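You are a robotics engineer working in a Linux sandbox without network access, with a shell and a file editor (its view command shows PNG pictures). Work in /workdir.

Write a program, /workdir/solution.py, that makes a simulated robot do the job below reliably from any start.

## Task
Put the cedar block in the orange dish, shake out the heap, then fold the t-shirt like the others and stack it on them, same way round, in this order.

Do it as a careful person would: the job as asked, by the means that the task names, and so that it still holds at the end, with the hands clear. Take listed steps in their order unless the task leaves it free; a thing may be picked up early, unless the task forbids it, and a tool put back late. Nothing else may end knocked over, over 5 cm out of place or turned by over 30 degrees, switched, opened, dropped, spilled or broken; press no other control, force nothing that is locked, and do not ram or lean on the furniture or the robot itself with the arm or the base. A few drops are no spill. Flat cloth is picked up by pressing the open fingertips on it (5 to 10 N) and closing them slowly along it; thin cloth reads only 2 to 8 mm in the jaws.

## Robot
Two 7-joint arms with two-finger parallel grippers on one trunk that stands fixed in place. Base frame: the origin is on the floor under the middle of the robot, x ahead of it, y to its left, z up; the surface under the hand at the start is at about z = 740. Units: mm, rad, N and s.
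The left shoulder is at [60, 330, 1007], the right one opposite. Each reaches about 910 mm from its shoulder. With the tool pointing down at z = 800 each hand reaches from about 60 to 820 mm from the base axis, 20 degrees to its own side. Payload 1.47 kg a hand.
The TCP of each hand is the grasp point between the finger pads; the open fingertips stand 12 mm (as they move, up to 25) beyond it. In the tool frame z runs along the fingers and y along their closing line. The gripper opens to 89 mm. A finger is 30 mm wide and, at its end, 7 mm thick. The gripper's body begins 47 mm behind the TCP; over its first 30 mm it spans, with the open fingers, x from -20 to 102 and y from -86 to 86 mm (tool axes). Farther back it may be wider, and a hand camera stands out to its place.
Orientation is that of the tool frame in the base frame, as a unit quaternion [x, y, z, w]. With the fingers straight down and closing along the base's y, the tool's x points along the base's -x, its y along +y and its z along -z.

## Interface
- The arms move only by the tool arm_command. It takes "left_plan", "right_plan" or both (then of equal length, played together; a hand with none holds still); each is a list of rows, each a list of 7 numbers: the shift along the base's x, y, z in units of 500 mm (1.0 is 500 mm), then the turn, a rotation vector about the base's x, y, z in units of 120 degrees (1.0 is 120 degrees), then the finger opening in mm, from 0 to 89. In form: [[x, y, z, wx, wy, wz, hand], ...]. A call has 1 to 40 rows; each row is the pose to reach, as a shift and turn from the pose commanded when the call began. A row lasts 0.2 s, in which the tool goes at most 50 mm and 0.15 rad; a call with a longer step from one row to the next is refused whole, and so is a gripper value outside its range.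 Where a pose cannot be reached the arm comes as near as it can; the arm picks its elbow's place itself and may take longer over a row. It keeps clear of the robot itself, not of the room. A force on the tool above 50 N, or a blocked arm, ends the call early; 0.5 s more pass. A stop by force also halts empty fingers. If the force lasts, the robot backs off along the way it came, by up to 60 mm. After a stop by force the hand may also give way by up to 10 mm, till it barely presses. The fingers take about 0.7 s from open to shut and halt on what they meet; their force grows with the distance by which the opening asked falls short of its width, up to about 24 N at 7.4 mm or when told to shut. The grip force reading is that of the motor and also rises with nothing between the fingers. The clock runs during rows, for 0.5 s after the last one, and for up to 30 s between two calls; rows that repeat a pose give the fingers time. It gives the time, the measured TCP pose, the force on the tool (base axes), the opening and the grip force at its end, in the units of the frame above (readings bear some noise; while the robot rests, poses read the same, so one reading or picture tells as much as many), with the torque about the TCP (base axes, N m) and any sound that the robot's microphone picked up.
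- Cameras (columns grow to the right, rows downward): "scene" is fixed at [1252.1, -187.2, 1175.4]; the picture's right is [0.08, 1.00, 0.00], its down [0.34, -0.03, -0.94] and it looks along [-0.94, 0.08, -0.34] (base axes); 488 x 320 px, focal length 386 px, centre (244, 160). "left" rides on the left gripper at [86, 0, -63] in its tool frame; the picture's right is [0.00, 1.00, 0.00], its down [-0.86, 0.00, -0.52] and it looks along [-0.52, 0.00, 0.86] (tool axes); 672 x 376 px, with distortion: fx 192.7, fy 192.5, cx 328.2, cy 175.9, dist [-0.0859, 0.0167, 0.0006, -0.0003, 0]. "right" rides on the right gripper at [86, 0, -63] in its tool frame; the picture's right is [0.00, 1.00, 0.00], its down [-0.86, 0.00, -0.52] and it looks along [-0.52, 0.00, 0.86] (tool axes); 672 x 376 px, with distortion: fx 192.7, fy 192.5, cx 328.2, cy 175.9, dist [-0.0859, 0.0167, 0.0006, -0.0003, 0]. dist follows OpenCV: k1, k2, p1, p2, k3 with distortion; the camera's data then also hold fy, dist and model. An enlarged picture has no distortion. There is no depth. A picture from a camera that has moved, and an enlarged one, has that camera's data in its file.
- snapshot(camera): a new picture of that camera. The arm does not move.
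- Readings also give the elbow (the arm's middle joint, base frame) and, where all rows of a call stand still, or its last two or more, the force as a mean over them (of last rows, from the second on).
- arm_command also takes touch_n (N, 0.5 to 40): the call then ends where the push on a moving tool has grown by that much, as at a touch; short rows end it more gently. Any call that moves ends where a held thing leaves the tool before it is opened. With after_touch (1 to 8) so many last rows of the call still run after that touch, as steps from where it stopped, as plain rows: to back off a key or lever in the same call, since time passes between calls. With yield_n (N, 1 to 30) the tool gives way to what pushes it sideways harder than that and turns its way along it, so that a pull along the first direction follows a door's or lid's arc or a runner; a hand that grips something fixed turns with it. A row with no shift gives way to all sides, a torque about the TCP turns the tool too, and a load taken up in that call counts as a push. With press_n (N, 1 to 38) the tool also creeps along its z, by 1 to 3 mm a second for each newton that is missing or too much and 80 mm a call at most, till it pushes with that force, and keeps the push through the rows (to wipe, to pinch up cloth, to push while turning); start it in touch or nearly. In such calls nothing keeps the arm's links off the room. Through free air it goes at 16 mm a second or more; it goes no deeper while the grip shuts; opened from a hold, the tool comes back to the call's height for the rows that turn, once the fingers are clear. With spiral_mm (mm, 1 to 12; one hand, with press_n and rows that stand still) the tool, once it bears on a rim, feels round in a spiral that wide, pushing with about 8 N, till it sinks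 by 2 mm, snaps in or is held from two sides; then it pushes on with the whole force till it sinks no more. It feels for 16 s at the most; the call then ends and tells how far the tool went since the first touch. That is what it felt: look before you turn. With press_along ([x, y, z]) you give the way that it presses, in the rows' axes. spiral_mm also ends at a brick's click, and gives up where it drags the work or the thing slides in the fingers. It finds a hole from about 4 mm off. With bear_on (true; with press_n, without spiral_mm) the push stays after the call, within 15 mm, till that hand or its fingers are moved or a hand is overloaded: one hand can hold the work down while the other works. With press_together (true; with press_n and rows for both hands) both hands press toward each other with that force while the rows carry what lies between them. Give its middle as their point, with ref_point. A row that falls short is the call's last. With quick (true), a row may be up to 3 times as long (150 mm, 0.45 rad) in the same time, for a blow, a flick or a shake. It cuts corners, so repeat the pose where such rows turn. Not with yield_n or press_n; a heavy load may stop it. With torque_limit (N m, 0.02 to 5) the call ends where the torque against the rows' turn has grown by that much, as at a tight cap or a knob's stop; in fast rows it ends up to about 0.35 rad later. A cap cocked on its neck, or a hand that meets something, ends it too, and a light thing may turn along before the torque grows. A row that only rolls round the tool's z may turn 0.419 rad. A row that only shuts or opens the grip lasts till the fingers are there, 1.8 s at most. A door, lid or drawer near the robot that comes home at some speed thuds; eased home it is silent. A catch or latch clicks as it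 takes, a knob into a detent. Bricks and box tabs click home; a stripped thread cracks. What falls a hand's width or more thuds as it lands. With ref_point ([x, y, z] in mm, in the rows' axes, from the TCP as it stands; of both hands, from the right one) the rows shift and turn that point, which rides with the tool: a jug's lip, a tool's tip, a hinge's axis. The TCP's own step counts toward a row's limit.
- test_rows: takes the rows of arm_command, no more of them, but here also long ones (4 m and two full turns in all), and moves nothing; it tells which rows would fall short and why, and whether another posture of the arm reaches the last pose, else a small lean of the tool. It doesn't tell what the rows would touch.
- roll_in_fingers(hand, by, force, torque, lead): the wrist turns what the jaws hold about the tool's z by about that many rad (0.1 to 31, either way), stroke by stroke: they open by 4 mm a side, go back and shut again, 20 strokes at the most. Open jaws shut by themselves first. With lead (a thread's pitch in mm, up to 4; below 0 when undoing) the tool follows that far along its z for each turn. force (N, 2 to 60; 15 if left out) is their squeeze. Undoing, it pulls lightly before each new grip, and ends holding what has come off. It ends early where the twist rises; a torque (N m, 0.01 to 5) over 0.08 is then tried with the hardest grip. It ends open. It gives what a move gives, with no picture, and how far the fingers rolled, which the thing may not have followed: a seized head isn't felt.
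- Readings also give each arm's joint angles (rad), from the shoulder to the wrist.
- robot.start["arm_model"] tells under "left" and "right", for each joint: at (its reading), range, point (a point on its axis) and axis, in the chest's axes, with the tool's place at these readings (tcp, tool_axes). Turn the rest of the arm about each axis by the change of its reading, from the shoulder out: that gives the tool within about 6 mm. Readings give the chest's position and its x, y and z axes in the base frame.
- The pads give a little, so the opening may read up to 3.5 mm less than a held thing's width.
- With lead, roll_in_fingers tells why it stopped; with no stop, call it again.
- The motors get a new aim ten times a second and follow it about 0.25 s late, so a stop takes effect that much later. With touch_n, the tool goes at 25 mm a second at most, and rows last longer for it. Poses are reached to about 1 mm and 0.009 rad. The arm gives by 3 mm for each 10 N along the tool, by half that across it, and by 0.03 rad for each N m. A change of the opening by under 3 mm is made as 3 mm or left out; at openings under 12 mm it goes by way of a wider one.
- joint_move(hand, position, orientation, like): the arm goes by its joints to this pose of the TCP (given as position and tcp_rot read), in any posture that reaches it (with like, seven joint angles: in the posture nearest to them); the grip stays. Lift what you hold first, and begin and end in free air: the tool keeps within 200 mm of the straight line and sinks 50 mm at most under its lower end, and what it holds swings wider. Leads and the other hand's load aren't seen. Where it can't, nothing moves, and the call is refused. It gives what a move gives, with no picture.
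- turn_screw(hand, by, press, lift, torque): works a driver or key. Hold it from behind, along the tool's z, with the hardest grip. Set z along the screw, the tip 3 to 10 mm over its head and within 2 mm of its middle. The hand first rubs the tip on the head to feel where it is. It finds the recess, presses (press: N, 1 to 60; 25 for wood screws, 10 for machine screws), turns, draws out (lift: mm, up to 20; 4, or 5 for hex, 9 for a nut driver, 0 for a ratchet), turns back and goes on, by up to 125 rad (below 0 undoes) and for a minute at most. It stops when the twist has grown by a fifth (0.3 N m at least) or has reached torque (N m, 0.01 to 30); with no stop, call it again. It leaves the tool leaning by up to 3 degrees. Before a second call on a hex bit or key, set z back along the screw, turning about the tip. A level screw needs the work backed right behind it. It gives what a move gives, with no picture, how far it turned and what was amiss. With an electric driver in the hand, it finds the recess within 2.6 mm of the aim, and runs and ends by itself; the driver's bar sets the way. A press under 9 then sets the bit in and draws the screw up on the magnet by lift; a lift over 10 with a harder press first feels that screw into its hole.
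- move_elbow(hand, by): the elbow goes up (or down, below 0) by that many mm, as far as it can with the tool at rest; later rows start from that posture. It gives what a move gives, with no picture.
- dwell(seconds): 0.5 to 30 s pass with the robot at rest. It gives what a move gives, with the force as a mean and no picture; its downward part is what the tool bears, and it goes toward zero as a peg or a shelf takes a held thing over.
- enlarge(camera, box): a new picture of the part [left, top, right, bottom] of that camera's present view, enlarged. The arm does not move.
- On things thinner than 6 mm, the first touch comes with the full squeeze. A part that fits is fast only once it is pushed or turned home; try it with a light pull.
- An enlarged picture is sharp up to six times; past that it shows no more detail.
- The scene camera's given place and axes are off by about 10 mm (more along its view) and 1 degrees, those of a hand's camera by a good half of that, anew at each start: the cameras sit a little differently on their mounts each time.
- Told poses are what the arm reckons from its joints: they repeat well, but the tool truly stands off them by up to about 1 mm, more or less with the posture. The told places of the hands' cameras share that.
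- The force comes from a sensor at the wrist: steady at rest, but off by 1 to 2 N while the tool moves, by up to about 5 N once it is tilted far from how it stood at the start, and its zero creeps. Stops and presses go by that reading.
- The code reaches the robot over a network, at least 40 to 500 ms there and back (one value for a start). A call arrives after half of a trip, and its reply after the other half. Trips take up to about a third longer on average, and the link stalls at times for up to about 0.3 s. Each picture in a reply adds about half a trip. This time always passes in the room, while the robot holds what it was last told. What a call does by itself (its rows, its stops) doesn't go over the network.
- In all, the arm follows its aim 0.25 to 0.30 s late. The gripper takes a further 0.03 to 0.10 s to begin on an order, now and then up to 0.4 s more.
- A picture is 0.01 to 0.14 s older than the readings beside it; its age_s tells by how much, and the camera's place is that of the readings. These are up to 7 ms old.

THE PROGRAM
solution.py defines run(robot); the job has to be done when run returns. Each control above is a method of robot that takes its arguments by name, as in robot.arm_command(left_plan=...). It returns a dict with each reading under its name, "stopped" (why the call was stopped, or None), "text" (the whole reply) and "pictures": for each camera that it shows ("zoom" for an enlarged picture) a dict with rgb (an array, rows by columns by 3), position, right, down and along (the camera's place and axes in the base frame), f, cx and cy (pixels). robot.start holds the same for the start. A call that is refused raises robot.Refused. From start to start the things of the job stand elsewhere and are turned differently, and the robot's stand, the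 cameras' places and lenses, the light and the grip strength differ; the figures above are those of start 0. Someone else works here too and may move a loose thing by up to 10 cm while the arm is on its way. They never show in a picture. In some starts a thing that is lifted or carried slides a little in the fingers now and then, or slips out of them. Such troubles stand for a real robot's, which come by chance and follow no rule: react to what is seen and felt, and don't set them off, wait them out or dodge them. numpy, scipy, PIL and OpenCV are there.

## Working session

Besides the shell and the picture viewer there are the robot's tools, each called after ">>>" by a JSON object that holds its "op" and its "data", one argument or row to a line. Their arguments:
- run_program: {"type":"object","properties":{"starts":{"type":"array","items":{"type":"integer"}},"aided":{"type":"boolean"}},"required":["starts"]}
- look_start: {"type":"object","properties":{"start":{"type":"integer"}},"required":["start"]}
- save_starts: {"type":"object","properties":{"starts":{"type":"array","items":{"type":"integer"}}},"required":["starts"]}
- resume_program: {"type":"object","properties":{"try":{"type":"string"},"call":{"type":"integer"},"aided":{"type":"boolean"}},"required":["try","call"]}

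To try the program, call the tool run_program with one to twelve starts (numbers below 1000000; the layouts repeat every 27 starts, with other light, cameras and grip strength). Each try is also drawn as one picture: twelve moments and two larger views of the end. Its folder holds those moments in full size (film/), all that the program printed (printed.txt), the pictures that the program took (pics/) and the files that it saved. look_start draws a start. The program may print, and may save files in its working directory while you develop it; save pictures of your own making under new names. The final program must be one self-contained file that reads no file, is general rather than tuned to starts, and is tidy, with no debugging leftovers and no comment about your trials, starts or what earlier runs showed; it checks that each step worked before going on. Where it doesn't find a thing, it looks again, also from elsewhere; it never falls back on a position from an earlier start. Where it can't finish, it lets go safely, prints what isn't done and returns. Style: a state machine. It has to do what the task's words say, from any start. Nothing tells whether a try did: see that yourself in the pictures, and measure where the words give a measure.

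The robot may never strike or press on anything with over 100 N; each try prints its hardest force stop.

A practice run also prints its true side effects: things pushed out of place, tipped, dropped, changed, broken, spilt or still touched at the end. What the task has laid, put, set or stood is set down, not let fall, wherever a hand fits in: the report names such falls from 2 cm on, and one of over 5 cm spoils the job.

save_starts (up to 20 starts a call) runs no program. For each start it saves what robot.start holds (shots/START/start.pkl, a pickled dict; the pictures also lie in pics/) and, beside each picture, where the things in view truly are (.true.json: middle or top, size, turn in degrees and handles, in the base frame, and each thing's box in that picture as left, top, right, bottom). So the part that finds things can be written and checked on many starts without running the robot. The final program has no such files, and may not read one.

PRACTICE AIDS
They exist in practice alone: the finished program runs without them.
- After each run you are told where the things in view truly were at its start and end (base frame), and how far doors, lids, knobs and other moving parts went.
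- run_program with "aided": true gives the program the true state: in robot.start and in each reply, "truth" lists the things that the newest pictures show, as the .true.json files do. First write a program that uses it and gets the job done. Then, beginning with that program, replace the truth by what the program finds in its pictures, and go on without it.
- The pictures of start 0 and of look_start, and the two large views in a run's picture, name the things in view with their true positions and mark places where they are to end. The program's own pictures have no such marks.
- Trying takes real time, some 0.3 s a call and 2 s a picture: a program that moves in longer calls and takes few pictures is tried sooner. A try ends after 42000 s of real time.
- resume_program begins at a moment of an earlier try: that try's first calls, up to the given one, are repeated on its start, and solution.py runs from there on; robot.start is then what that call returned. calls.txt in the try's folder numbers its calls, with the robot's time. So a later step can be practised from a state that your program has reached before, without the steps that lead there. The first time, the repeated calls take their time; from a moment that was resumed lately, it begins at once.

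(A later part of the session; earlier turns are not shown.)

View /workdir/tmp/ov0.png

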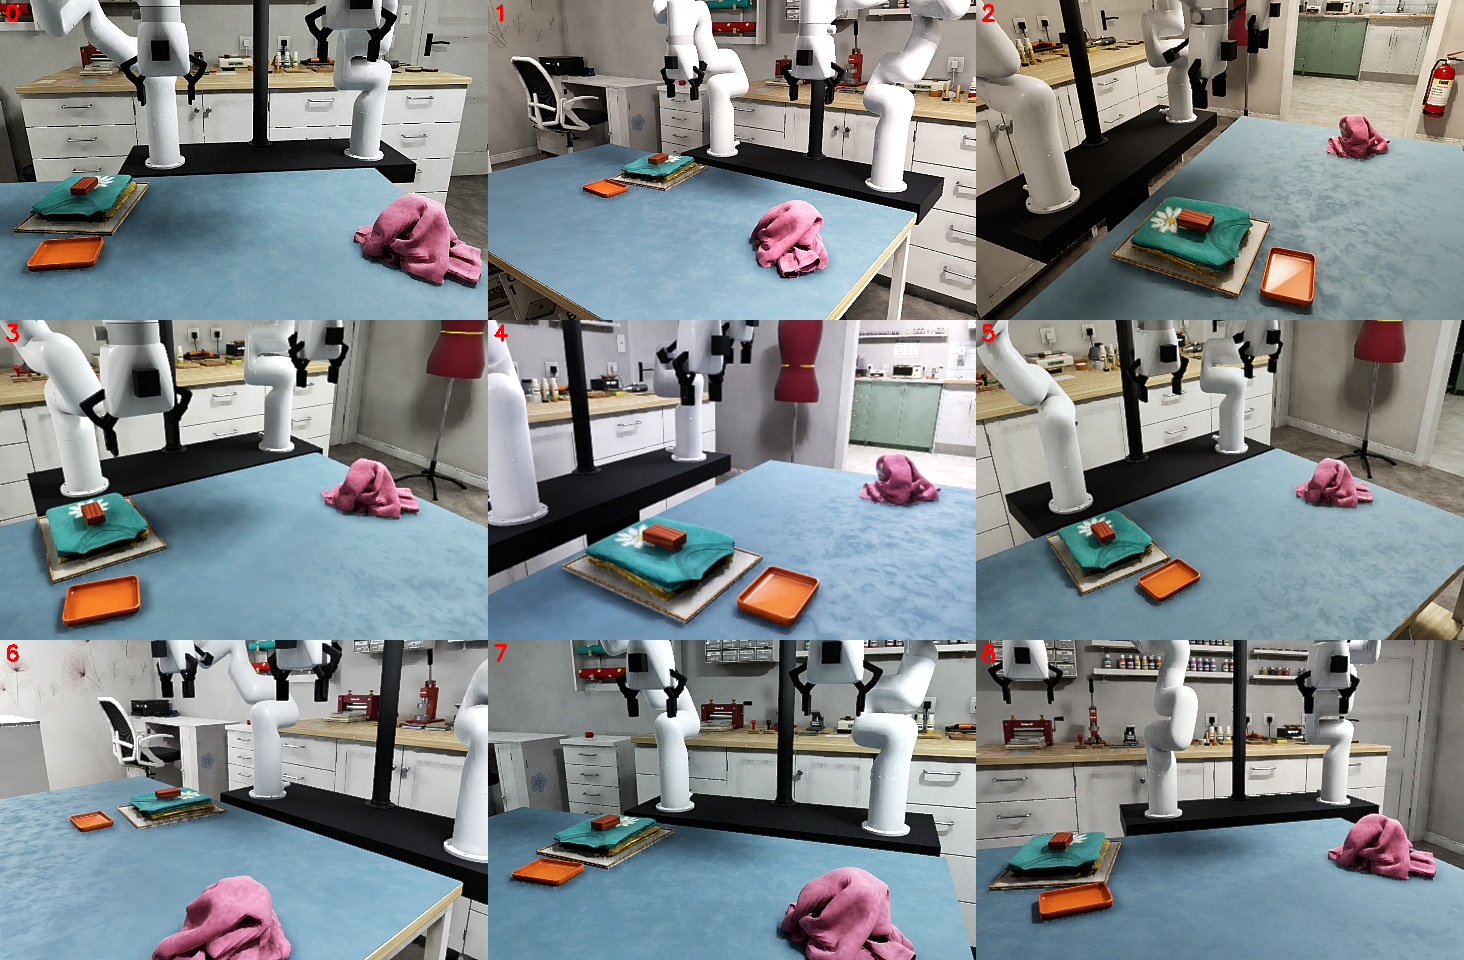

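View /workdir/tmp/ov1.png

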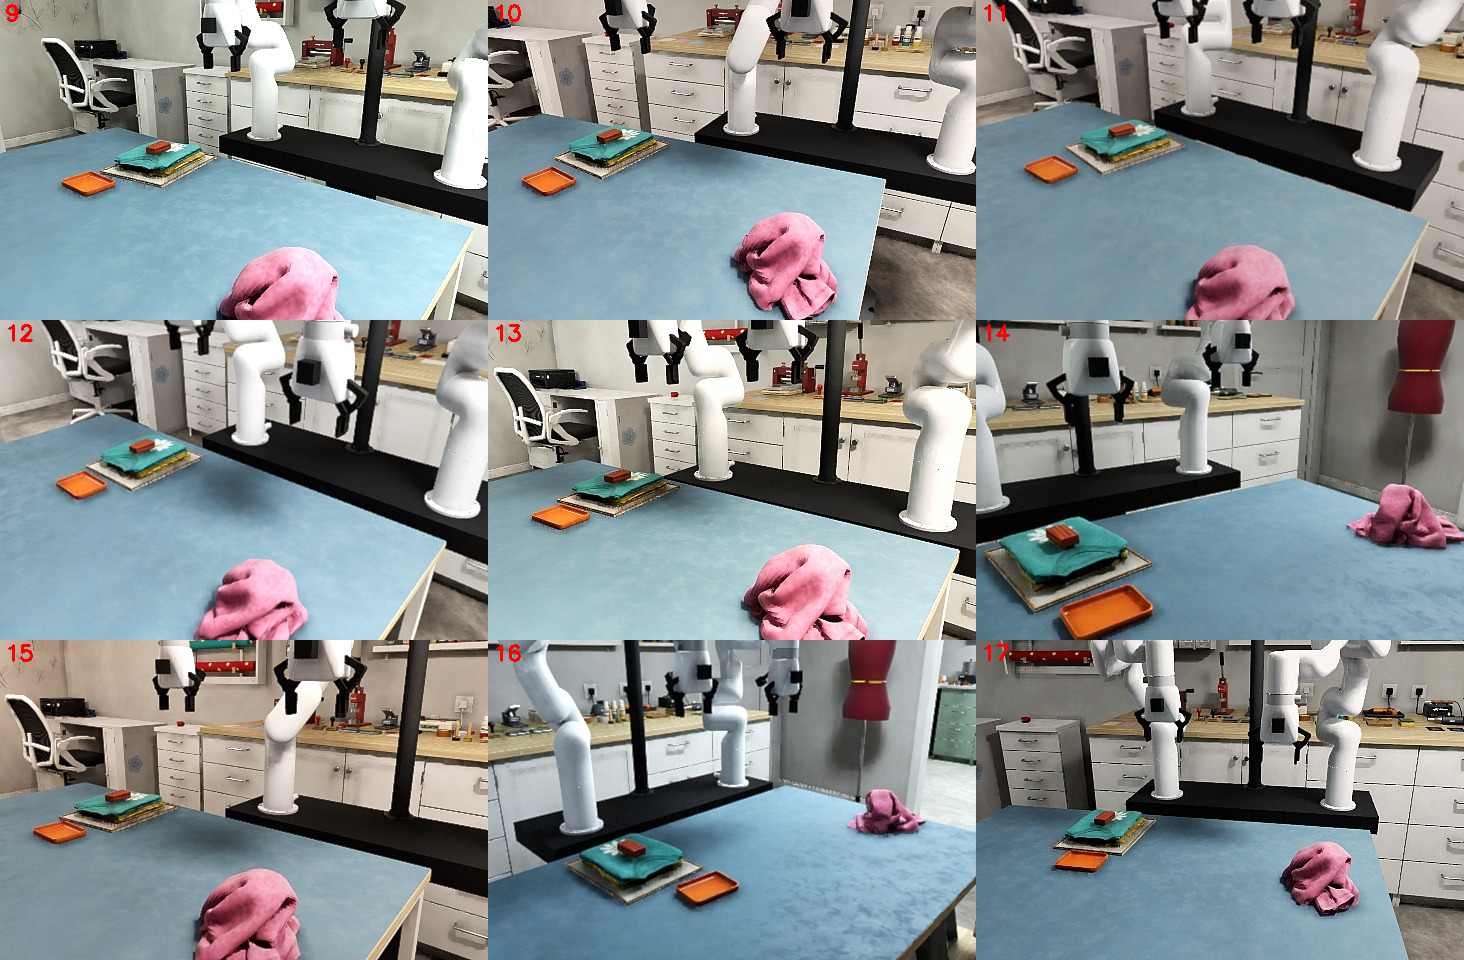

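View /workdir/tmp/ov2.png

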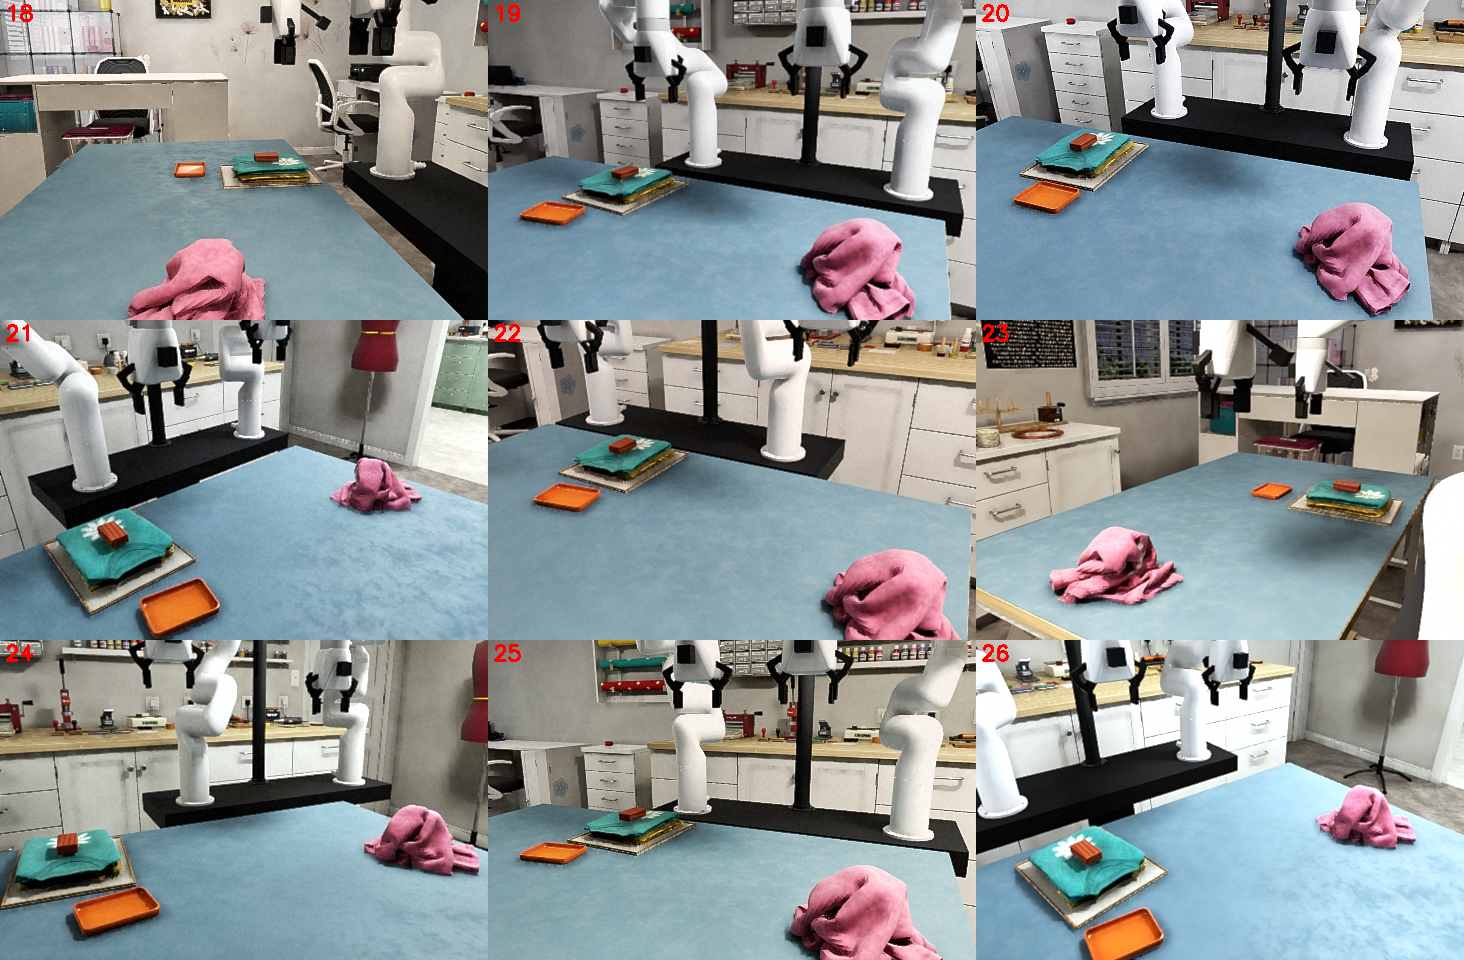

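```bash
cd /workdir; cat > tmp/h.py <<'E'
import pickle,json,numpy as np,cv2
for s in range(27):
    for c in ['scene','left','right']:
      T=[t for t in json.load(open(f'shots/{s}/pics/000_{c}.true.json'))['things'] if 'pink' in t['name']]
      if T: break
    t=T[0]
    c=np.array(t['centre']);n=np.array(t['neck'])-c
    a=np.arctan2(n[1],n[0]);R=np.array([[np.cos(a),np.sin(a)],[-np.sin(a),np.cos(a)]])
    print(s,c,round(np.degrees(a)),round(np.hypot(*n[:2])),[(R@(np.array(o)-c)[:2]).round().tolist() for o in t['own_corners']])
E
python3 tmp/h.py
```

```text
0 [627. 205. 772.] 76 87 [[-76.0, -24.0], [-8.0, 2.0], [72.0, -83.0], [-73.0, 60.0]]
1 [612. 294. 772.] 77 87 [[-76.0, -24.0], [-7.0, 3.0], [73.0, -83.0], [-72.0, 61.0]]
2 [742. 318. 772.] 85 86 [[-75.0, -26.0], [-7.0, 1.0], [74.0, -82.0], [-73.0, 59.0]]
3 [531. 282. 772.] 79 87 [[-76.0, -24.0], [-8.0, 3.0], [74.0, -82.0], [-72.0, 61.0]]
4 [784. 302. 772.] 88 87 [[-75.0, -26.0], [-7.0, 2.0], [75.0, -82.0], [-73.0, 60.0]]
5 [547. 308. 772.] 70 86 [[-76.0, -26.0], [-8.0, 1.0], [74.0, -81.0], [-73.0, 59.0]]
6 [683. 228. 772.] 52 87 [[-75.0, -24.0], [-7.0, 2.0], [72.0, -83.0], [-73.0, 61.0]]
7 [645. 288. 772.] 77 87 [[-76.0, -24.0], [-8.0, 2.0], [74.0, -82.0], [-73.0, 61.0]]
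8 [656.  68. 772.] 73 87 [[-75.0, -25.0], [-7.0, 2.0], [73.0, -83.0], [-72.0, 60.0]]
9 [809. 279. 772.] 94 87 [[-75.0, -26.0], [-7.0, 1.0], [75.0, -82.0], [-73.0, 59.0]]
10 [678.  28. 772.] 78 86 [[-76.0, -24.0], [-8.0, 2.0], [73.0, -83.0], [-73.0, 61.0]]
11 [741. 353. 772.] 62 86 [[-75.0, -25.0], [-8.0, 2.0], [73.0, -82.0], [-73.0, 60.0]]
12 [671. 193. 772.] 53 87 [[-75.0, -26.0], [-7.0, 1.0], [74.0, -82.0], [-73.0, 59.0]]
13 [567. 263. 772.] 87 86 [[-76.0, -25.0], [-8.0, 2.0], [74.0, -82.0], [-74.0, 59.0]]
14 [789. 447. 772.] 79 87 [[-75.0, -25.0], [-7.0, 2.0], [73.0, -83.0], [-73.0, 60.0]]
15 [679.   7. 772.] 73 87 [[-75.0, -25.0], [-8.0, 2.0], [73.0, -82.0], [-73.0, 60.0]]
16 [710. 332. 772.] 95 87 [[-75.0, -25.0], [-7.0, 2.0], [74.0, -83.0], [-72.0, 60.0]]
17 [665. 258. 772.] 54 87 [[-75.0, -26.0], [-7.0, 1.0], [74.0, -82.0], [-74.0, 59.0]]
18 [634. 297. 772.] 73 87 [[-75.0, -25.0], [-8.0, 2.0], [73.0, -82.0], [-74.0, 60.0]]
19 [587. 274. 772.] 66 87 [[-75.0, -25.0], [-7.0, 1.0], [74.0, -83.0], [-73.0, 59.0]]
20 [637. 335. 772.] 75 87 [[-75.0, -25.0], [-8.0, 2.0], [73.0, -83.0], [-73.0, 60.0]]
21 [691. 184. 772.] 86 86 [[-75.0, -25.0], [-8.0, 1.0], [74.0, -82.0], [-73.0, 59.0]]
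22 [617. 714. 772.] 72 87 [[-75.0, -25.0], [-7.0, 2.0], [73.0, -82.0], [-73.0, 60.0]]
23 [623. 222. 772.] 75 87 [[-75.0, -25.0], [-8.0, 2.0], [73.0, -82.0], [-74.0, 60.0]]
24 [713. -45. 772.] 66 88 [[-74.0, -25.0], [-7.0, 1.0], [74.0, -82.0], [-73.0, 59.0]]
25 [649. 265. 772.] 81 86 [[-76.0, -25.0], [-7.0, 2.0], [73.0, -82.0], [-73.0, 61.0]]
26 [757. 393. 772.] 71 87 [[-75.0, -24.0], [-7.0, 2.0], [74.0, -82.0], [-72.0, 60.0]]
```

```bash
cd /workdir; mkdir -p dev; cat > dev/base.py <<'E'
import math, time, pickle, os
import numpy as np
import cv2
from scipy.spatial.transform import Rotation as Rot

HANDS = ("left", "right")
DOWN = Rot.from_quat([0, 1, 0, 0])

def tool(yaw=0.0, pitch=0.0, roll=0.0):
    """degrees; pitch>0 tips the fingers forward (along the yawed +x)"""
    return Rot.from_euler("z", yaw, degrees=True) * Rot.from_euler("y", -pitch, degrees=True) * Rot.from_euler("x", roll, degrees=True) * DOWN

class Bot:
    def __init__(s, robot):
        s.r = robot; s.last = robot.start; s.n = 0; s.t0 = time.time()
        s.grip = {h: (89.0 if robot.start[h + "_grip_width"] > 80 else (0.0 if robot.start[h + "_grip_width"] < 12 else robot.start[h + "_grip_width"])) for h in HANDS}
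        s.truth = robot.start.get("truth")
    def pos(s, h): return np.array(s.last[h + "_position"], float)
    def rot(s, h): return Rot.from_quat(s.last[h + "_tcp_rot"])
    def note(s, rep, tag=""):
        if "left_position" in rep: s.last = rep
        if rep.get("truth") is not None: s.truth = rep["truth"]
        return rep
    def status(s, tag=""):
        r = s.last
        print(f"[{tag}] t={r['time']:.1f} real={time.time()-s.t0:.0f} stop={r['stopped']}", *[f"{h[0]}:{np.round(r[h+'_position']).tolist()} w{r[h+'_grip_width']} F{r[h+'_contact_force']}" for h in HANDS], flush=True)
    def path(s, step=45.0, turn=0.14, hold=0, tag="", **kw):
        """left=[(pos, rot, grip), ...] waypoints, None keeps"""
        ways = {h: kw.pop(h) for h in HANDS if kw.get(h) is not None}
        for h in HANDS: kw.pop(h, None)
        cur = {h: (s.pos(h), s.rot(h), s.grip[h]) for h in ways}
        rows = {h: [] for h in ways}
        for i in range(len(next(iter(ways.values())))):
            nxt = {}; n = 1
            for h in ways:
                w = list(ways[h][i]) + [None] * 3
                p = cur[h][0] if w[0] is None else np.array(w[0], float)
                r = cur[h][1] if w[1] is None else w[1]
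                g = cur[h][2] if w[2] is None else w[2]
                nxt[h] = (p, r, g)
                n = max(n, math.ceil(np.linalg.norm(p - cur[h][0]) / step), math.ceil((r * cur[h][1].inv()).magnitude() / turn))
            for h in ways:
                d = (nxt[h][1] * cur[h][1].inv()).as_rotvec()
                for k in range(1, n + 1):
                    u = k / n
                    rows[h].append((cur[h][0] + u * (nxt[h][0] - cur[h][0]), Rot.from_rotvec(u * d) * cur[h][1], cur[h][2] + u * (nxt[h][2] - cur[h][2])))
            cur = nxt
        for h in ways: rows[h] += [rows[h][-1]] * hold
        return s.rows(rows, tag, **kw)
    def enc(s, h, rows):
        p0, r0 = s.pos(h), s.rot(h)
        return [[*((p - p0) / 500), *((r * r0.inv()).as_rotvec() / math.radians(120)), float(g)] for p, r, g in rows]
    def rows(s, rows, tag="", **kw):
        n = len(next(iter(rows.values())))
        for a in range(0, n, 40):
            plans = {h + "_plan": [[float(v) for v in r] for r in s.enc(h, rows[h][a:a + 40])] for h in rows}
            rep = s.note(s.r.arm_command(**plans, **kw))
            for h in rows: s.grip[h] = rows[h][a:a + 40][-1][2]
            if rep["stopped"]: break
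        s.status(tag)
        return rep
    def snap(s, cam, name=None):
        rep = s.note(s.r.snapshot(camera=cam))
        p = rep["pictures"][cam]
        if name: pickle.dump((p, rep.get("truth")), open(name + ".pkl", "wb"))
        return p
    def zoom(s, cam, box, name=None):
        rep = s.note(s.r.enlarge(camera=cam, box=[int(v) for v in box]))
        p = rep["pictures"]["zoom"]
        if name: pickle.dump((p, rep.get("truth")), open(name + ".pkl", "wb"))
        return p
    def thing(s, key):
        return [t for t in s.truth if key in t["name"] and "centre" in t][0]
E
cat > dev/e1.py <<'E'
def run(robot):
    b = Bot(robot)
    print(os.getcwd(), os.listdir('.'), os.path.exists('/workdir/dev'), os.cpu_count())
    print(robot.start.keys())
    print(b.truth)
    rep = b.path(left=[([610, 205, 1000], tool(0, -31))], right=[([350, -490, 950], tool(0, -31))], tag="look")
    print(rep["text"]); print(rep["pictures"].keys())
    b.snap("left", "l0"); b.snap("right", "r0"); b.status()
    p = b.zoom("left", [228, 76, 428, 276], "lz"); print({k: (v if k != 'rgb' else v.shape) for k, v in p.items()})
    p = b.zoom("right", [178, 26, 478, 326], "rz"); print({k: (v if k != 'rgb' else v.shape) for k, v in p.items()})
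    p = b.zoom("right", [0, 0, 672, 376], "rz2"); print({k: (v if k != 'rgb' else v.shape) for k, v in p.items()})
    p = b.zoom("scene", [340, 180, 488, 300], "sz"); print({k: (v if k != 'rgb' else v.shape) for k, v in p.items()})
    p = b.zoom("scene", [10, 160, 160, 250], "sz2")
    b.status()
    rep = b.note(robot.dwell(seconds=5)); b.status("dwell")
    rep = robot.test_rows(left_plan=[[0.5,0,0,0,0,0,89],[1.0,0,0,0,0,0,89]])
    print(rep); b.status("test")
E
cat dev/base.py dev/e1.py > solution.py
```

```text
(no output)
```

>>> {"op": "run_program", "data": {
  "starts": [0],
  "aided": true
}}

```text
start 0: the program ran to its end; ended at 10 s after 10 calls; force stops 0; side effects: none; picture: runs/004_start0/film.png
truly, at the start (base frame, mm): cedar block middle [355.0, -492.0, 796.0], turned 170.0 degrees; orange dish top [574.0, -469.0, 743.0], turned -89.0 degrees; pink daisy t-shirt middle [627.0, 205.0, 772.0], its own corners (two of the hem, then the upper outer ends) [[632.0, 125.0, 741.0], [623.0, 198.0, 741.0], [725.0, 255.0, 741.0], [551.0, 149.0, 741.0]], the middle of its top edge [648.0, 289.0, 745.0], 21% lying open; folded teal t-shirt middle [354.0, -491.0, 776.0], turned -98.0 degrees; folded yellow t-shirt middle [352.0, -493.0, 755.0], turned -101.0 degrees; shirt tray middle [351.0, -487.0, 744.0], turned -100.0 degrees; orange dish middle [574.0, -469.0, 748.0], turned -89.0 degrees
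truly, at the end (base frame, mm): cedar block middle [355.0, -492.0, 796.0], turned 170.0 degrees; orange dish top [574.0, -469.0, 743.0], turned -89.0 degrees; pink daisy t-shirt middle [627.0, 205.0, 772.0], its own corners (two of the hem, then the upper outer ends) [[632.0, 125.0, 741.0], [623.0, 198.0, 741.0], [725.0, 255.0, 741.0], [551.0, 149.0, 741.0]], the middle of its top edge [648.0, 289.0, 745.0], 21% lying open; folded teal t-shirt middle [354.0, -491.0, 776.0], turned -98.0 degrees; folded yellow t-shirt middle [352.0, -493.0, 755.0], turned -101.0 degrees; shirt tray middle [351.0, -487.0, 744.0], turned -100.0 degrees; orange dish middle [574.0, -469.0, 748.0], turned -89.0 degrees
), 'f': 220.3, 'cx': 336.0, 'cy': 189.0, 'age_s': 0.023, 'rgb': (378, 672, 3)}
{'position': array([ 308.4, -491.4, 1048.6]), 'right': array([0.001 , 1.    , 0.0038]), 'down': array([ 1.    , -0.0011,  0.0055]), 'along': array([ 0.0055,  0.0038, -1.    ]), 'f': 175.4, 'cx': 329.3, 'cy': 175.6, 'age_s': 0.047, 'rgb': (378, 672, 3)}
{'position': array([1252.1, -187.2, 1175.4]), 'right': array([0.0845, 0.9964, 0.    ]), 'down': array([ 0.337 , -0.0286, -0.9411]), 'along': array([-0.9377,  0.0795, -0.3382]), 'f': 1029.4, 'cx': -162.7, 'cy': -53.3, 'age_s': 0.05, 'rgb': (320, 488, 3)}
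[] t=2.1 real=18 stop=None l:[596.0, 189.0, 1014.0] w88.8 F[0.0, 0.0, 0.0] r:[350.0, -490.0, 950.0] w88.8 F[-0.1, -0.1, 0.0]
[dwell] t=9.7 real=31 stop=None l:[596.0, 189.0, 1014.0] w88.8 F[0.2, 0.1, -0.1] r:[350.0, -490.0, 950.0] w88.8 F[-0.2, 0.1, 0.1]
{'stopped': None, 'text': 'left hand would fall short: row 1, 2 (row 1: the arm is stretched; short by 249.0 mm and 0.0 rad; no clear posture reaches the last pose from here)', 'left hand would fall short': 'row 1, 2 (row 1: the arm is stretched; short by 249.0 mm and 0.0 rad; no clear posture reaches the last pose from here)', 'truth': [{'name': 'cedar block', 'centre': [355.0, -492.0, 796.0], 'size': [70.0, 38.0, 20.0], 'yaw': 170.0, 'tilt': 0, 'foot_top_z': [786.0, 806.0]}, {'name': 'orange dish', 'top': [574.0, -469.0, 743.0], 'size': [110.0, 80.0], 'yaw': -89.0}, {'name': 'pink daisy t-shirt', 'centre': [627.0, 205.0, 772.0], 'corners': [[577.0, 103.0, 744.0], [744.0, 254.0, 748.0], [669.0, 304.0, 742.0], [528.0, 132.0, 743.0]], 'top_z': 851.0, 'own_corners': [[632.0, 125.0, 741.0], [623.0, 198.0, 741.0], [725.0, 255.0, 741.0], [551.0, 149.0, 741.0]], 'lies_open': 0.21, 'neck': [648.0, 289.0, 745.0]}, {'name': 'folded teal t-shirt', 'centre': [354.0, -491.0, 776.0], 'size': [189.0, 229.0, 21.0], 'yaw': -98.0, 'tilt': 0, 'foot_top_z': [766.0, 787.0]}, {'name': 'folded yellow t-shirt', 'centre': [352.0, -493.0, 755.0], 'size': [189.0, 229.0, 21.0], 'yaw': -101.0, 'tilt': 0, 'foot_top_z': [743.0, 767.0]}, {'name': 'shirt tray', 'centre': [351.0, -487.0, 744.0], 'size': [220.0, 270.0, 9.0], 'yaw': -100.0, 'tilt': 0, 'foot_top_z': [740.0, 749.0]}, {'name': 'orange dish', 'centre': [574.0, -469.0, 748.0], 'size': [120.0, 90.0, 16.0], 'yaw': -89.0, 'tilt': 0, 'foot_top_z': [740.0, 756.0]}], 'pictures': {}}
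[test] t=9.7 real=32 stop=None l:[596.0, 189.0, 1014.0] w88.8 F[0.2, 0.1, -0.1] r:[350.0, -490.0, 950.0] w88.8 F[-0.2, 0.1, 0.1]
```

```bash
cd /workdir; ls -R runs/004_start0; cat runs/004_start0/calls.txt; cut -c1-600 runs/004_start0/printed.txt
```

```text
runs/004_start0:
calls.txt
film
film.png
l0.pkl
lz.pkl
pics
printed.txt
r0.pkl
rz.pkl
rz2.pkl
solution.py
sz.pkl
sz2.pkl

runs/004_start0/film:
00_0s.png
01_0s.png
02_0s.png
03_10s.png
04_10s.png
05_10s.png
06_10s.png
07_10s.png
08_10s.png
09_10s.png
10_10s.png
11_10s.png

runs/004_start0/pics:
000_left.json
000_left.png
000_right.json
000_right.png
000_scene.json
000_scene.png
002_left.json
002_left.png
003_right.json
003_right.png
004_zoom.json
004_zoom.png
005_zoom.json
005_zoom.png
006_zoom.json
006_zoom.png
007_zoom.json
007_zoom.png
008_zoom.json
008_zoom.png
1 2.1 s arm_command
2 2.3 s snapshot
3 2.6 s snapshot
4 2.9 s enlarge
5 3.1 s enlarge
6 3.4 s enlarge
7 3.7 s enlarge
8 3.9 s enlarge
9 9.7 s dwell
10 9.9 s test_rows
/workdir/runs/004_start0 ['.link', 'solution.py', 'printed.txt', 'pics'] True 2
dict_keys(['stopped', 'text', 'time', 'left_position', 'left_tcp_rot', 'left_contact_force', 'left_wrist_torque', 'left_grip_width', 'left_gripper_force', 'left_joint angles', 'left_elbow', 'right_position', 'right_tcp_rot', 'right_contact_force', 'right_wrist_torque', 'right_grip_width', 'right_gripper_force', 'right_joint angles', 'right_elbow', 'chest position', 'chest axes', 'truth', 'pictures', 'arm_model'])
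[{'name': 'cedar block', 'centre': [355.0, -492.0, 796.0], 'size': [70.0, 38.0, 20.0], 'yaw': 170.0, 'tilt': 0, 'foot_top_z': [786.0, 806.0]}, {'name': 'orange dish', 'top': [574.0, -469.0, 743.0], 'size': [110.0, 80.0], 'yaw': -89.0}, {'name': 'pink daisy t-shirt', 'centre': [627.0, 205.0, 772.0], 'corners': [[577.0, 103.0, 744.0], [744.0, 254.0, 748.0], [669.0, 304.0, 742.0], [528.0, 132.0, 743.0]], 'top_z': 851.0, 'own_corners': [[632.0, 125.0, 741.0], [623.0, 198.0, 741.0], [725.0, 255.0, 741.0], [551.0, 149.0, 741.0]], 'lies_open': 0.21, 'neck': [648.0, 289.0, 745.0]}, {'name': 'folded te
[look] t=2.1 real=7 stop=None l:[596.0, 189.0, 1014.0] w88.8 F[0.0, 0.0, 0.0] r:[350.0, -490.0, 950.0] w88.8 F[-0.1, -0.1, 0.0]
time: 2.1
left_position: [595.8, 189.4, 1013.8]
left_tcp_rot: [-0.001, 0.973, 0.001, -0.233]
left_contact_force: [0.0, 0.0, 0.0]
left_wrist_torque: [-0.01, 0.01, 0.01]
left_grip_width: 88.8
left_gripper_force: 0.1
left_joint angles: [0.145, 1.0, 0.307, 0.379, -0.12, 2.229, -2.82]
left_elbow: [329.0, 274.9, 1123.1]
left hand out of reach, approached as far as the arm can: row 6 (row 6: the arm is stretched; short by 26.0 mm and 0.07 rad)
right_position: [349.9, -490.4, 949.8]
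right_tcp_rot: [0.001, 0.964, 0.003, -0.266]
right_contact_force: [-0.1, -0.1, 0.0]
right_wrist_torque: [0.01, -0.03, -0.01]
right_grip_width: 88.8
right_gripper_force: 0.1
right_joint angles: [1.388, -0.955, -1.349, 2.037, -0.744, 1.981, -2.791]
right_elbow: [67.8, -568.0, 1186.1]
left joints allow a turn about the tool's z of: [0.175, -6.109]
right joints allow a turn about the tool's z of: [6.283, -0.873]
chest position: [-0.0, -0.1, 1006.9]
chest axes: [[1.0, -0.0001, 0.0], [0.0001, 1.0, 0.0], [0.0, 0.0, 1.0]]
dict_keys([])
[] t=2.1 real=10 stop=None l:[596.0, 189.0, 1014.0] w88.8 F[0.0, 0.0, 0.0] r:[350.0, -490.0, 950.0] w88.8 F[-0.1, -0.1, 0.0]
{'position': array([ 547.3,  189.3, 1109.9]), 'right': array([-8.0e-04,  1.0e+00,  3.4e-03]), 'down': array([9.971e-01, 6.000e-04, 7.530e-02]), 'along': array([ 0.0753,  0.0034, -0.9971]), 'f': 346.8, 'cx': 336.1, 'cy': 188.8, 'age_s': 0.046, 'rgb': (378, 672, 3)}
{'position': array([ 308.4, -491.4, 1048.6]), 'right': array([0.001 , 1.    , 0.0037]), 'down': array([ 1.    , -0.0011,  0.0055]), 'along': array([ 0.0055,  0.0037, -1.    ]), 'f': 220.3, 'cx': 336.0, 'cy': 189.0, 'age_s': 0.023, 'rgb': (378, 672, 3)}
{'position': array([ 308.4, -491.4, 1048.6]), 'right': array([0.001 , 1.    , 0.0038]), 'down': array([ 1.    , -0.0011,  0.0055]), 'along': array([ 0.0055,  0.0038, -1.    ]), 'f': 175.4, 'cx': 329.3, 'cy': 175.6, 'age_s': 0.047, 'rgb': (378, 672, 3)}
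{'position': array([1252.1, -187.2, 1175.4]), 'right': array([0.0845, 0.9964, 0.    ]), 'down': array([ 0.337 , -0.0286, -0.9411]), 'along': array([-0.9377,  0.0795, -0.3382]), 'f': 1029.4, 'cx': -162.7, 'cy': -53.3, 'age_s': 0.05, 'rgb': (320, 488, 3)}
[] t=2.1 real=18 stop=None l:[596.0, 189.0, 1014.0] w88.8 F[0.0, 0.0, 0.0] r:[350.0, -490.0, 950.0] w88.8 F[-0.1, -0.1, 0.0]
[dwell] t=9.7 real=31 stop=None l:[596.0, 189.0, 1014.0] w88.8 F[0.2, 0.1, -0.1] r:[350.0, -490.0, 950.0] w88.8 F[-0.2, 0.1, 0.1]
{'stopped': None, 'text': 'left hand would fall short: row 1, 2 (row 1: the arm is stretched; short by 249.0 mm and 0.0 rad; no clear posture reaches the last pose from here)', 'left hand would fall short': 'row 1, 2 (row 1: the arm is stretched; short by 249.0 mm and 0.0 rad; no clear posture reaches the last pose from here)', 'truth': [{'name': 'cedar block', 'centre': [355.0, -492.0, 796.0], 'size': [70.0, 38.0, 20.0], 'yaw': 170.0, 'tilt': 0, 'foot_top_z': [786.0, 806.0]}, {'name': 'orange dish', 'top': [574.0, -469.0, 743.0], 'size': [110.0, 80.0], 'yaw': -89.0}, {'name': 'pink daisy t-sh
[test] t=9.7 real=32 stop=None l:[596.0, 189.0, 1014.0] w88.8 F[0.2, 0.1, -0.1] r:[350.0, -490.0, 950.0] w88.8 F[-0.2, 0.1, 0.1]
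```

View /workdir/runs/004_start0/pics/004_zoom.png

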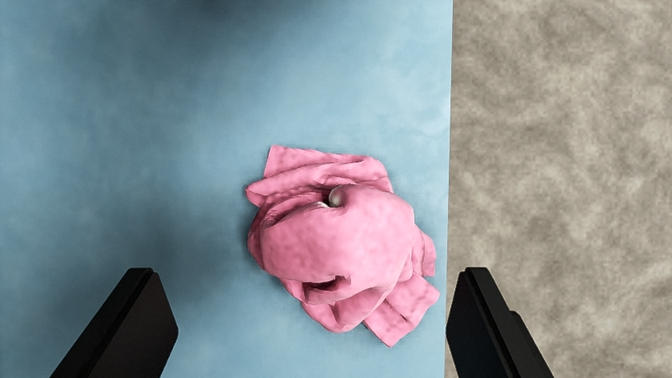

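View /workdir/runs/004_start0/pics/005_zoom.png

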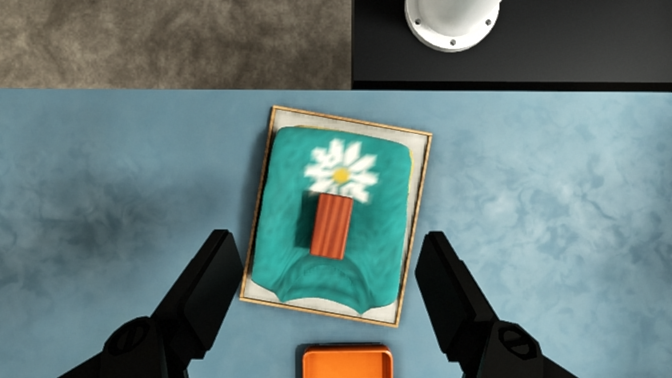

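View /workdir/runs/004_start0/film.png

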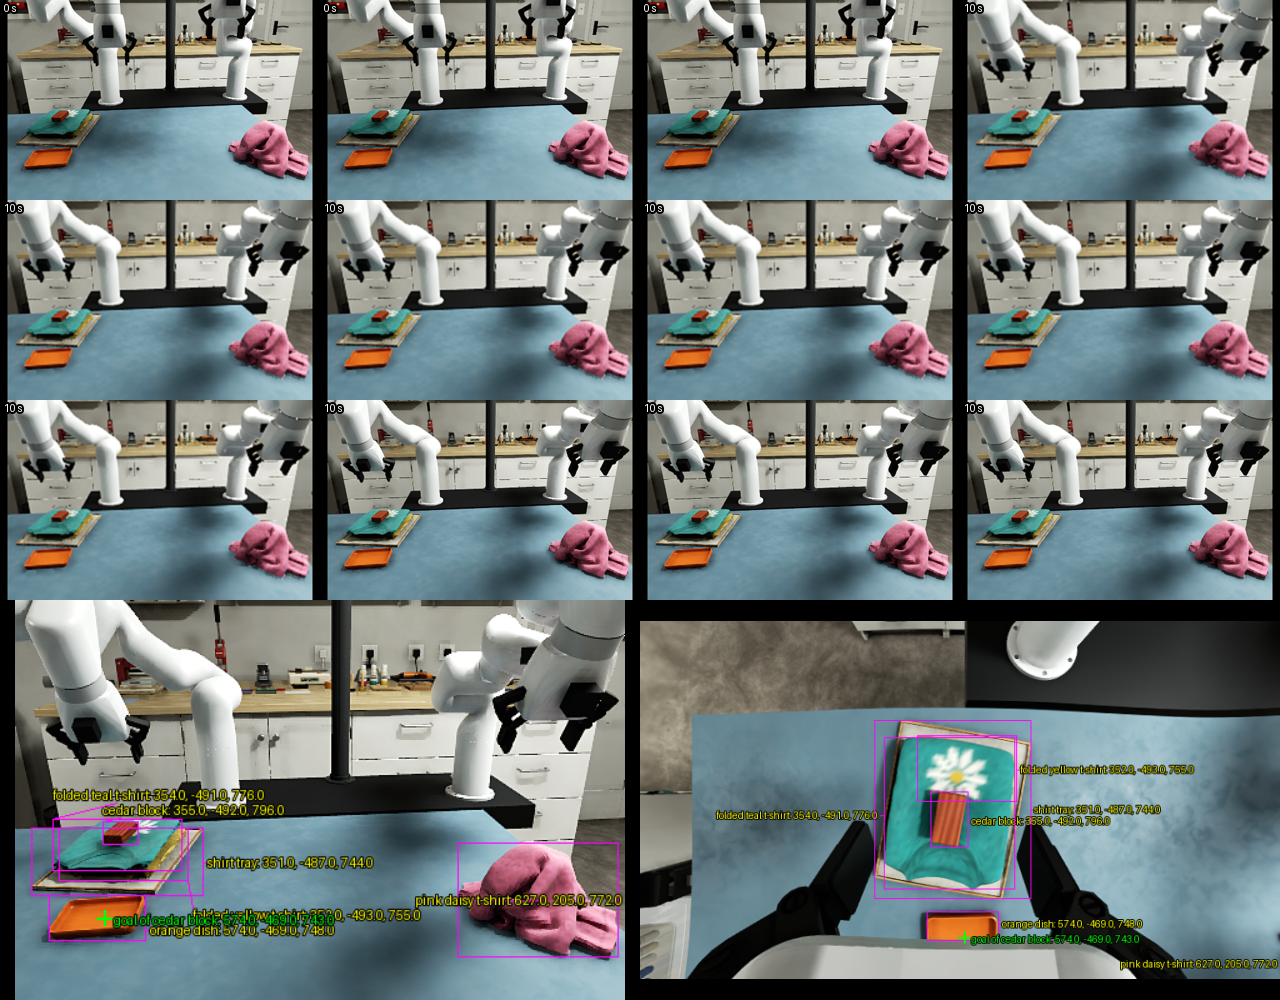

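View /workdir/runs/004_start0/pics/007_zoom.png

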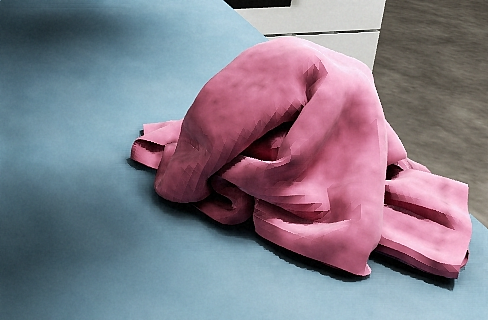

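View /workdir/runs/004_start0/pics/008_zoom.png

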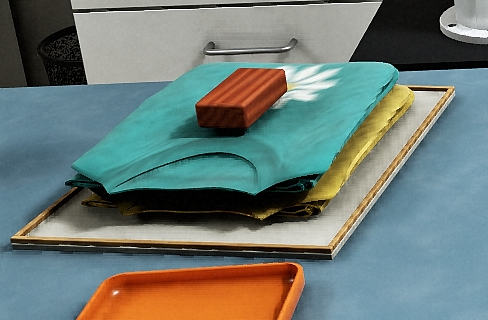

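```bash
cd /workdir; cat > dev/e2.py <<'E'
def run(robot):
    b = Bot(robot)
    b.path(left=[([450, 50, 800], tool(0))], right=[([400, -300, 1000], tool(0))], tag="go")
    for g in (89, 60, 45, 30, 15, 0):
        b.path(left=[([450, 50, 772], None, g)], hold=2)
        rep = b.path(left=[([450, 50, 740], None, g)], step=3, touch_n=3, tag=f"touch {g}")
        print(rep["left_position"], rep["left_contact_force"], rep["left_grip_width"])
    print(rep["text"])
    b.path(left=[([450, 50, 900], None, 40)])
    b.path(left=[([560, 165, 900], tool(0), 40)])
    b.snap("left", "l0")
    b.path(left=[([562, 165, 775], tool(90), 36)])
    rep = b.path(left=[([562, 165, 740], None, None)], step=3, touch_n=4, tag="touch")
    p = b.pos("left"); r = b.rot("left")
    rows = [(p, r, g) for g in [36, 36, 32, 28, 24, 20, 16, 12, 8, 4, 0, 0, 0]]
    rep = b.rows({"left": rows}, "pinch", press_n=7)
    print(rep["text"])
    b.snap("left", "l1")
    b.path(left=[([500, 100, 820], None, 0)], step=25, tag="lift")
    b.snap("scene", "s1")
    b.path(left=[([450, 50, 1100], None, 0)], step=35, tag="lift")
    b.snap("scene", "s2"); print(b.thing("pink"))
    b.path(left=[([400, 50, 1350], tool(90), 0)], step=35, tag="lift")
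    b.snap("scene", "s3"); print(b.thing("pink"))
    b.snap("left", "l3")
    print(b.last["text"])
E
cat dev/base.py dev/e2.py > solution.py
```

```text
(no output)
```

>>> {"op": "run_program", "data": {
  "starts": [0],
  "aided": true
}}

```text
start 0: the program ran to its end; ended at 41 s after 27 calls; force stops 0; side effects: daisy tee is still touched; picture: runs/005_start0/film.png
truly, at the start (base frame, mm): cedar block middle [355.0, -492.0, 796.0], turned 170.0 degrees; orange dish top [574.0, -469.0, 743.0], turned -89.0 degrees; pink daisy t-shirt middle [627.0, 205.0, 772.0], its own corners (two of the hem, then the upper outer ends) [[632.0, 125.0, 741.0], [623.0, 198.0, 741.0], [725.0, 255.0, 741.0], [551.0, 149.0, 741.0]], the middle of its top edge [648.0, 289.0, 745.0], 21% lying open; folded teal t-shirt middle [354.0, -491.0, 776.0], turned -98.0 degrees; folded yellow t-shirt middle [352.0, -493.0, 755.0], turned -101.0 degrees; shirt tray middle [351.0, -487.0, 744.0], turned -100.0 degrees; orange dish middle [574.0, -469.0, 748.0], turned -89.0 degrees
truly, at the end (base frame, mm): cedar block middle [355.0, -492.0, 796.0], turned 170.0 degrees; orange dish top [574.0, -469.0, 743.0], turned -89.0 degrees; pink daisy t-shirt middle [410.0, 59.0, 1079.0], its own corners (two of the hem, then the upper outer ends) [[357.0, 45.0, 1009.0], [451.0, 35.0, 854.0], [378.0, 81.0, 896.0], [398.0, 45.0, 1199.0]], the middle of its top edge [414.0, 135.0, 1105.0], 13% lying open; folded teal t-shirt middle [354.0, -491.0, 776.0], turned -98.0 degrees; folded yellow t-shirt middle [352.0, -493.0, 755.0], turned -101.0 degrees; shirt tray middle [351.0, -487.0, 744.0], turned -100.0 degrees; orange dish middle [574.0, -469.0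, 748.0], turned -89.0 degrees
1, 1000.2]
right_tcp_rot: [0.001, 1.0, 0.0, 0.001]
right_contact_force: [-0.2, 0.1, 0.4]
right_mean force: [-0.26, 0.09, 0.18]
right_wrist_torque: [-0.02, -0.04, 0.0]
right_grip_width: 88.8
right_gripper_force: 0.0
right_joint angles: [1.403, -0.969, -0.934, 2.323, -0.724, 1.541, -2.363]
right_elbow: [64.0, -558.1, 1199.0]
left joints allow a turn about the tool's z of: [2.443, -4.887]
chest position: [-0.1, 0.0, 1006.9]
chest axes: [[1.0, 0.0, 0.0001], [0.0, 1.0, 0.0], [-0.0001, 0.0, 1.0]]
[lift] t=35.2 real=539 stop=None l:[498.0, 100.0, 816.0] w3.6 F[0.2, 0.3, -0.4] r:[400.0, -300.0, 1000.0] w88.8 F[-0.3, 0.0, 0.3]
[lift] t=38.0 real=616 stop=None l:[450.0, 50.0, 1100.0] w3.6 F[0.4, 0.2, -0.8] r:[400.0, -300.0, 1000.0] w88.8 F[-0.1, 0.0, 0.3]
{'name': 'pink daisy t-shirt', 'centre': [457.0, 63.0, 894.0], 'corners': [[445.0, -31.0, 777.0], [515.0, -25.0, 742.0], [493.0, 151.0, 873.0], [397.0, 101.0, 1049.0]], 'top_z': 1092.0, 'own_corners': [[411.0, 59.0, 819.0], [485.0, 48.0, 742.0], [466.0, 100.0, 741.0], [438.0, 45.0, 1009.0]], 'lies_open': 0.13, 'neck': [458.0, 134.0, 915.0]}
[lift] t=40.5 real=664 stop=None l:[411.0, 50.0, 1290.0] w3.6 F[-0.1, 0.1, -0.5] r:[400.0, -300.0, 1000.0] w88.8 F[-0.1, 0.0, 0.2]
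{'name': 'pink daisy t-shirt', 'centre': [409.0, 60.0, 1079.0], 'corners': [[437.0, -46.0, 938.0], [445.0, 154.0, 1062.0], [359.0, 116.0, 944.0], [381.0, -39.0, 975.0]], 'top_z': 1282.0, 'own_corners': [[356.0, 48.0, 1009.0], [443.0, 37.0, 854.0], [376.0, 85.0, 896.0], [398.0, 45.0, 1199.0]], 'lies_open': 0.12, 'neck': [413.0, 134.0, 1105.0]}
time: 40.5
left_position: [411.0, 49.5, 1290.5]
left_tcp_rot: [0.707, -0.707, 0.0, 0.0]
left_contact_force: [-0.1, 0.1, -0.5]
left_wrist_torque: [-0.02, -0.04, -0.01]
left_grip_width: 3.6
left_gripper_force: 24.0
left_joint angles: [0.6, 0.469, 0.255, 0.344, -0.159, 2.335, -0.852]
left_elbow: [198.8, 218.0, 1245.1]
left hand out of reach, approached as far as the arm can: row 7 (row 7: the arm is stretched; short by 29.0 mm and 0.0 rad)
right_position: [400.3, -300.3, 1000.1]
right_tcp_rot: [0.001, 1.0, 0.0, 0.001]
right_contact_force: [-0.1, 0.0, 0.2]
right_wrist_torque: [0.0, -0.02, 0.0]
right_grip_width: 88.8
right_gripper_force: 0.0
right_joint angles: [1.403, -0.969, -0.934, 2.323, -0.726, 1.541, -2.365]
right_elbow: [64.0, -558.1, 1199.0]
left joints allow a turn about the tool's z of: [2.269, -4.014]
chest position: [0.1, 0.0, 1006.9]
chest axes: [[1.0, 0.0, -0.0001], [0.0, 1.0, 0.0], [0.0001, 0.0, 1.0]]
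```

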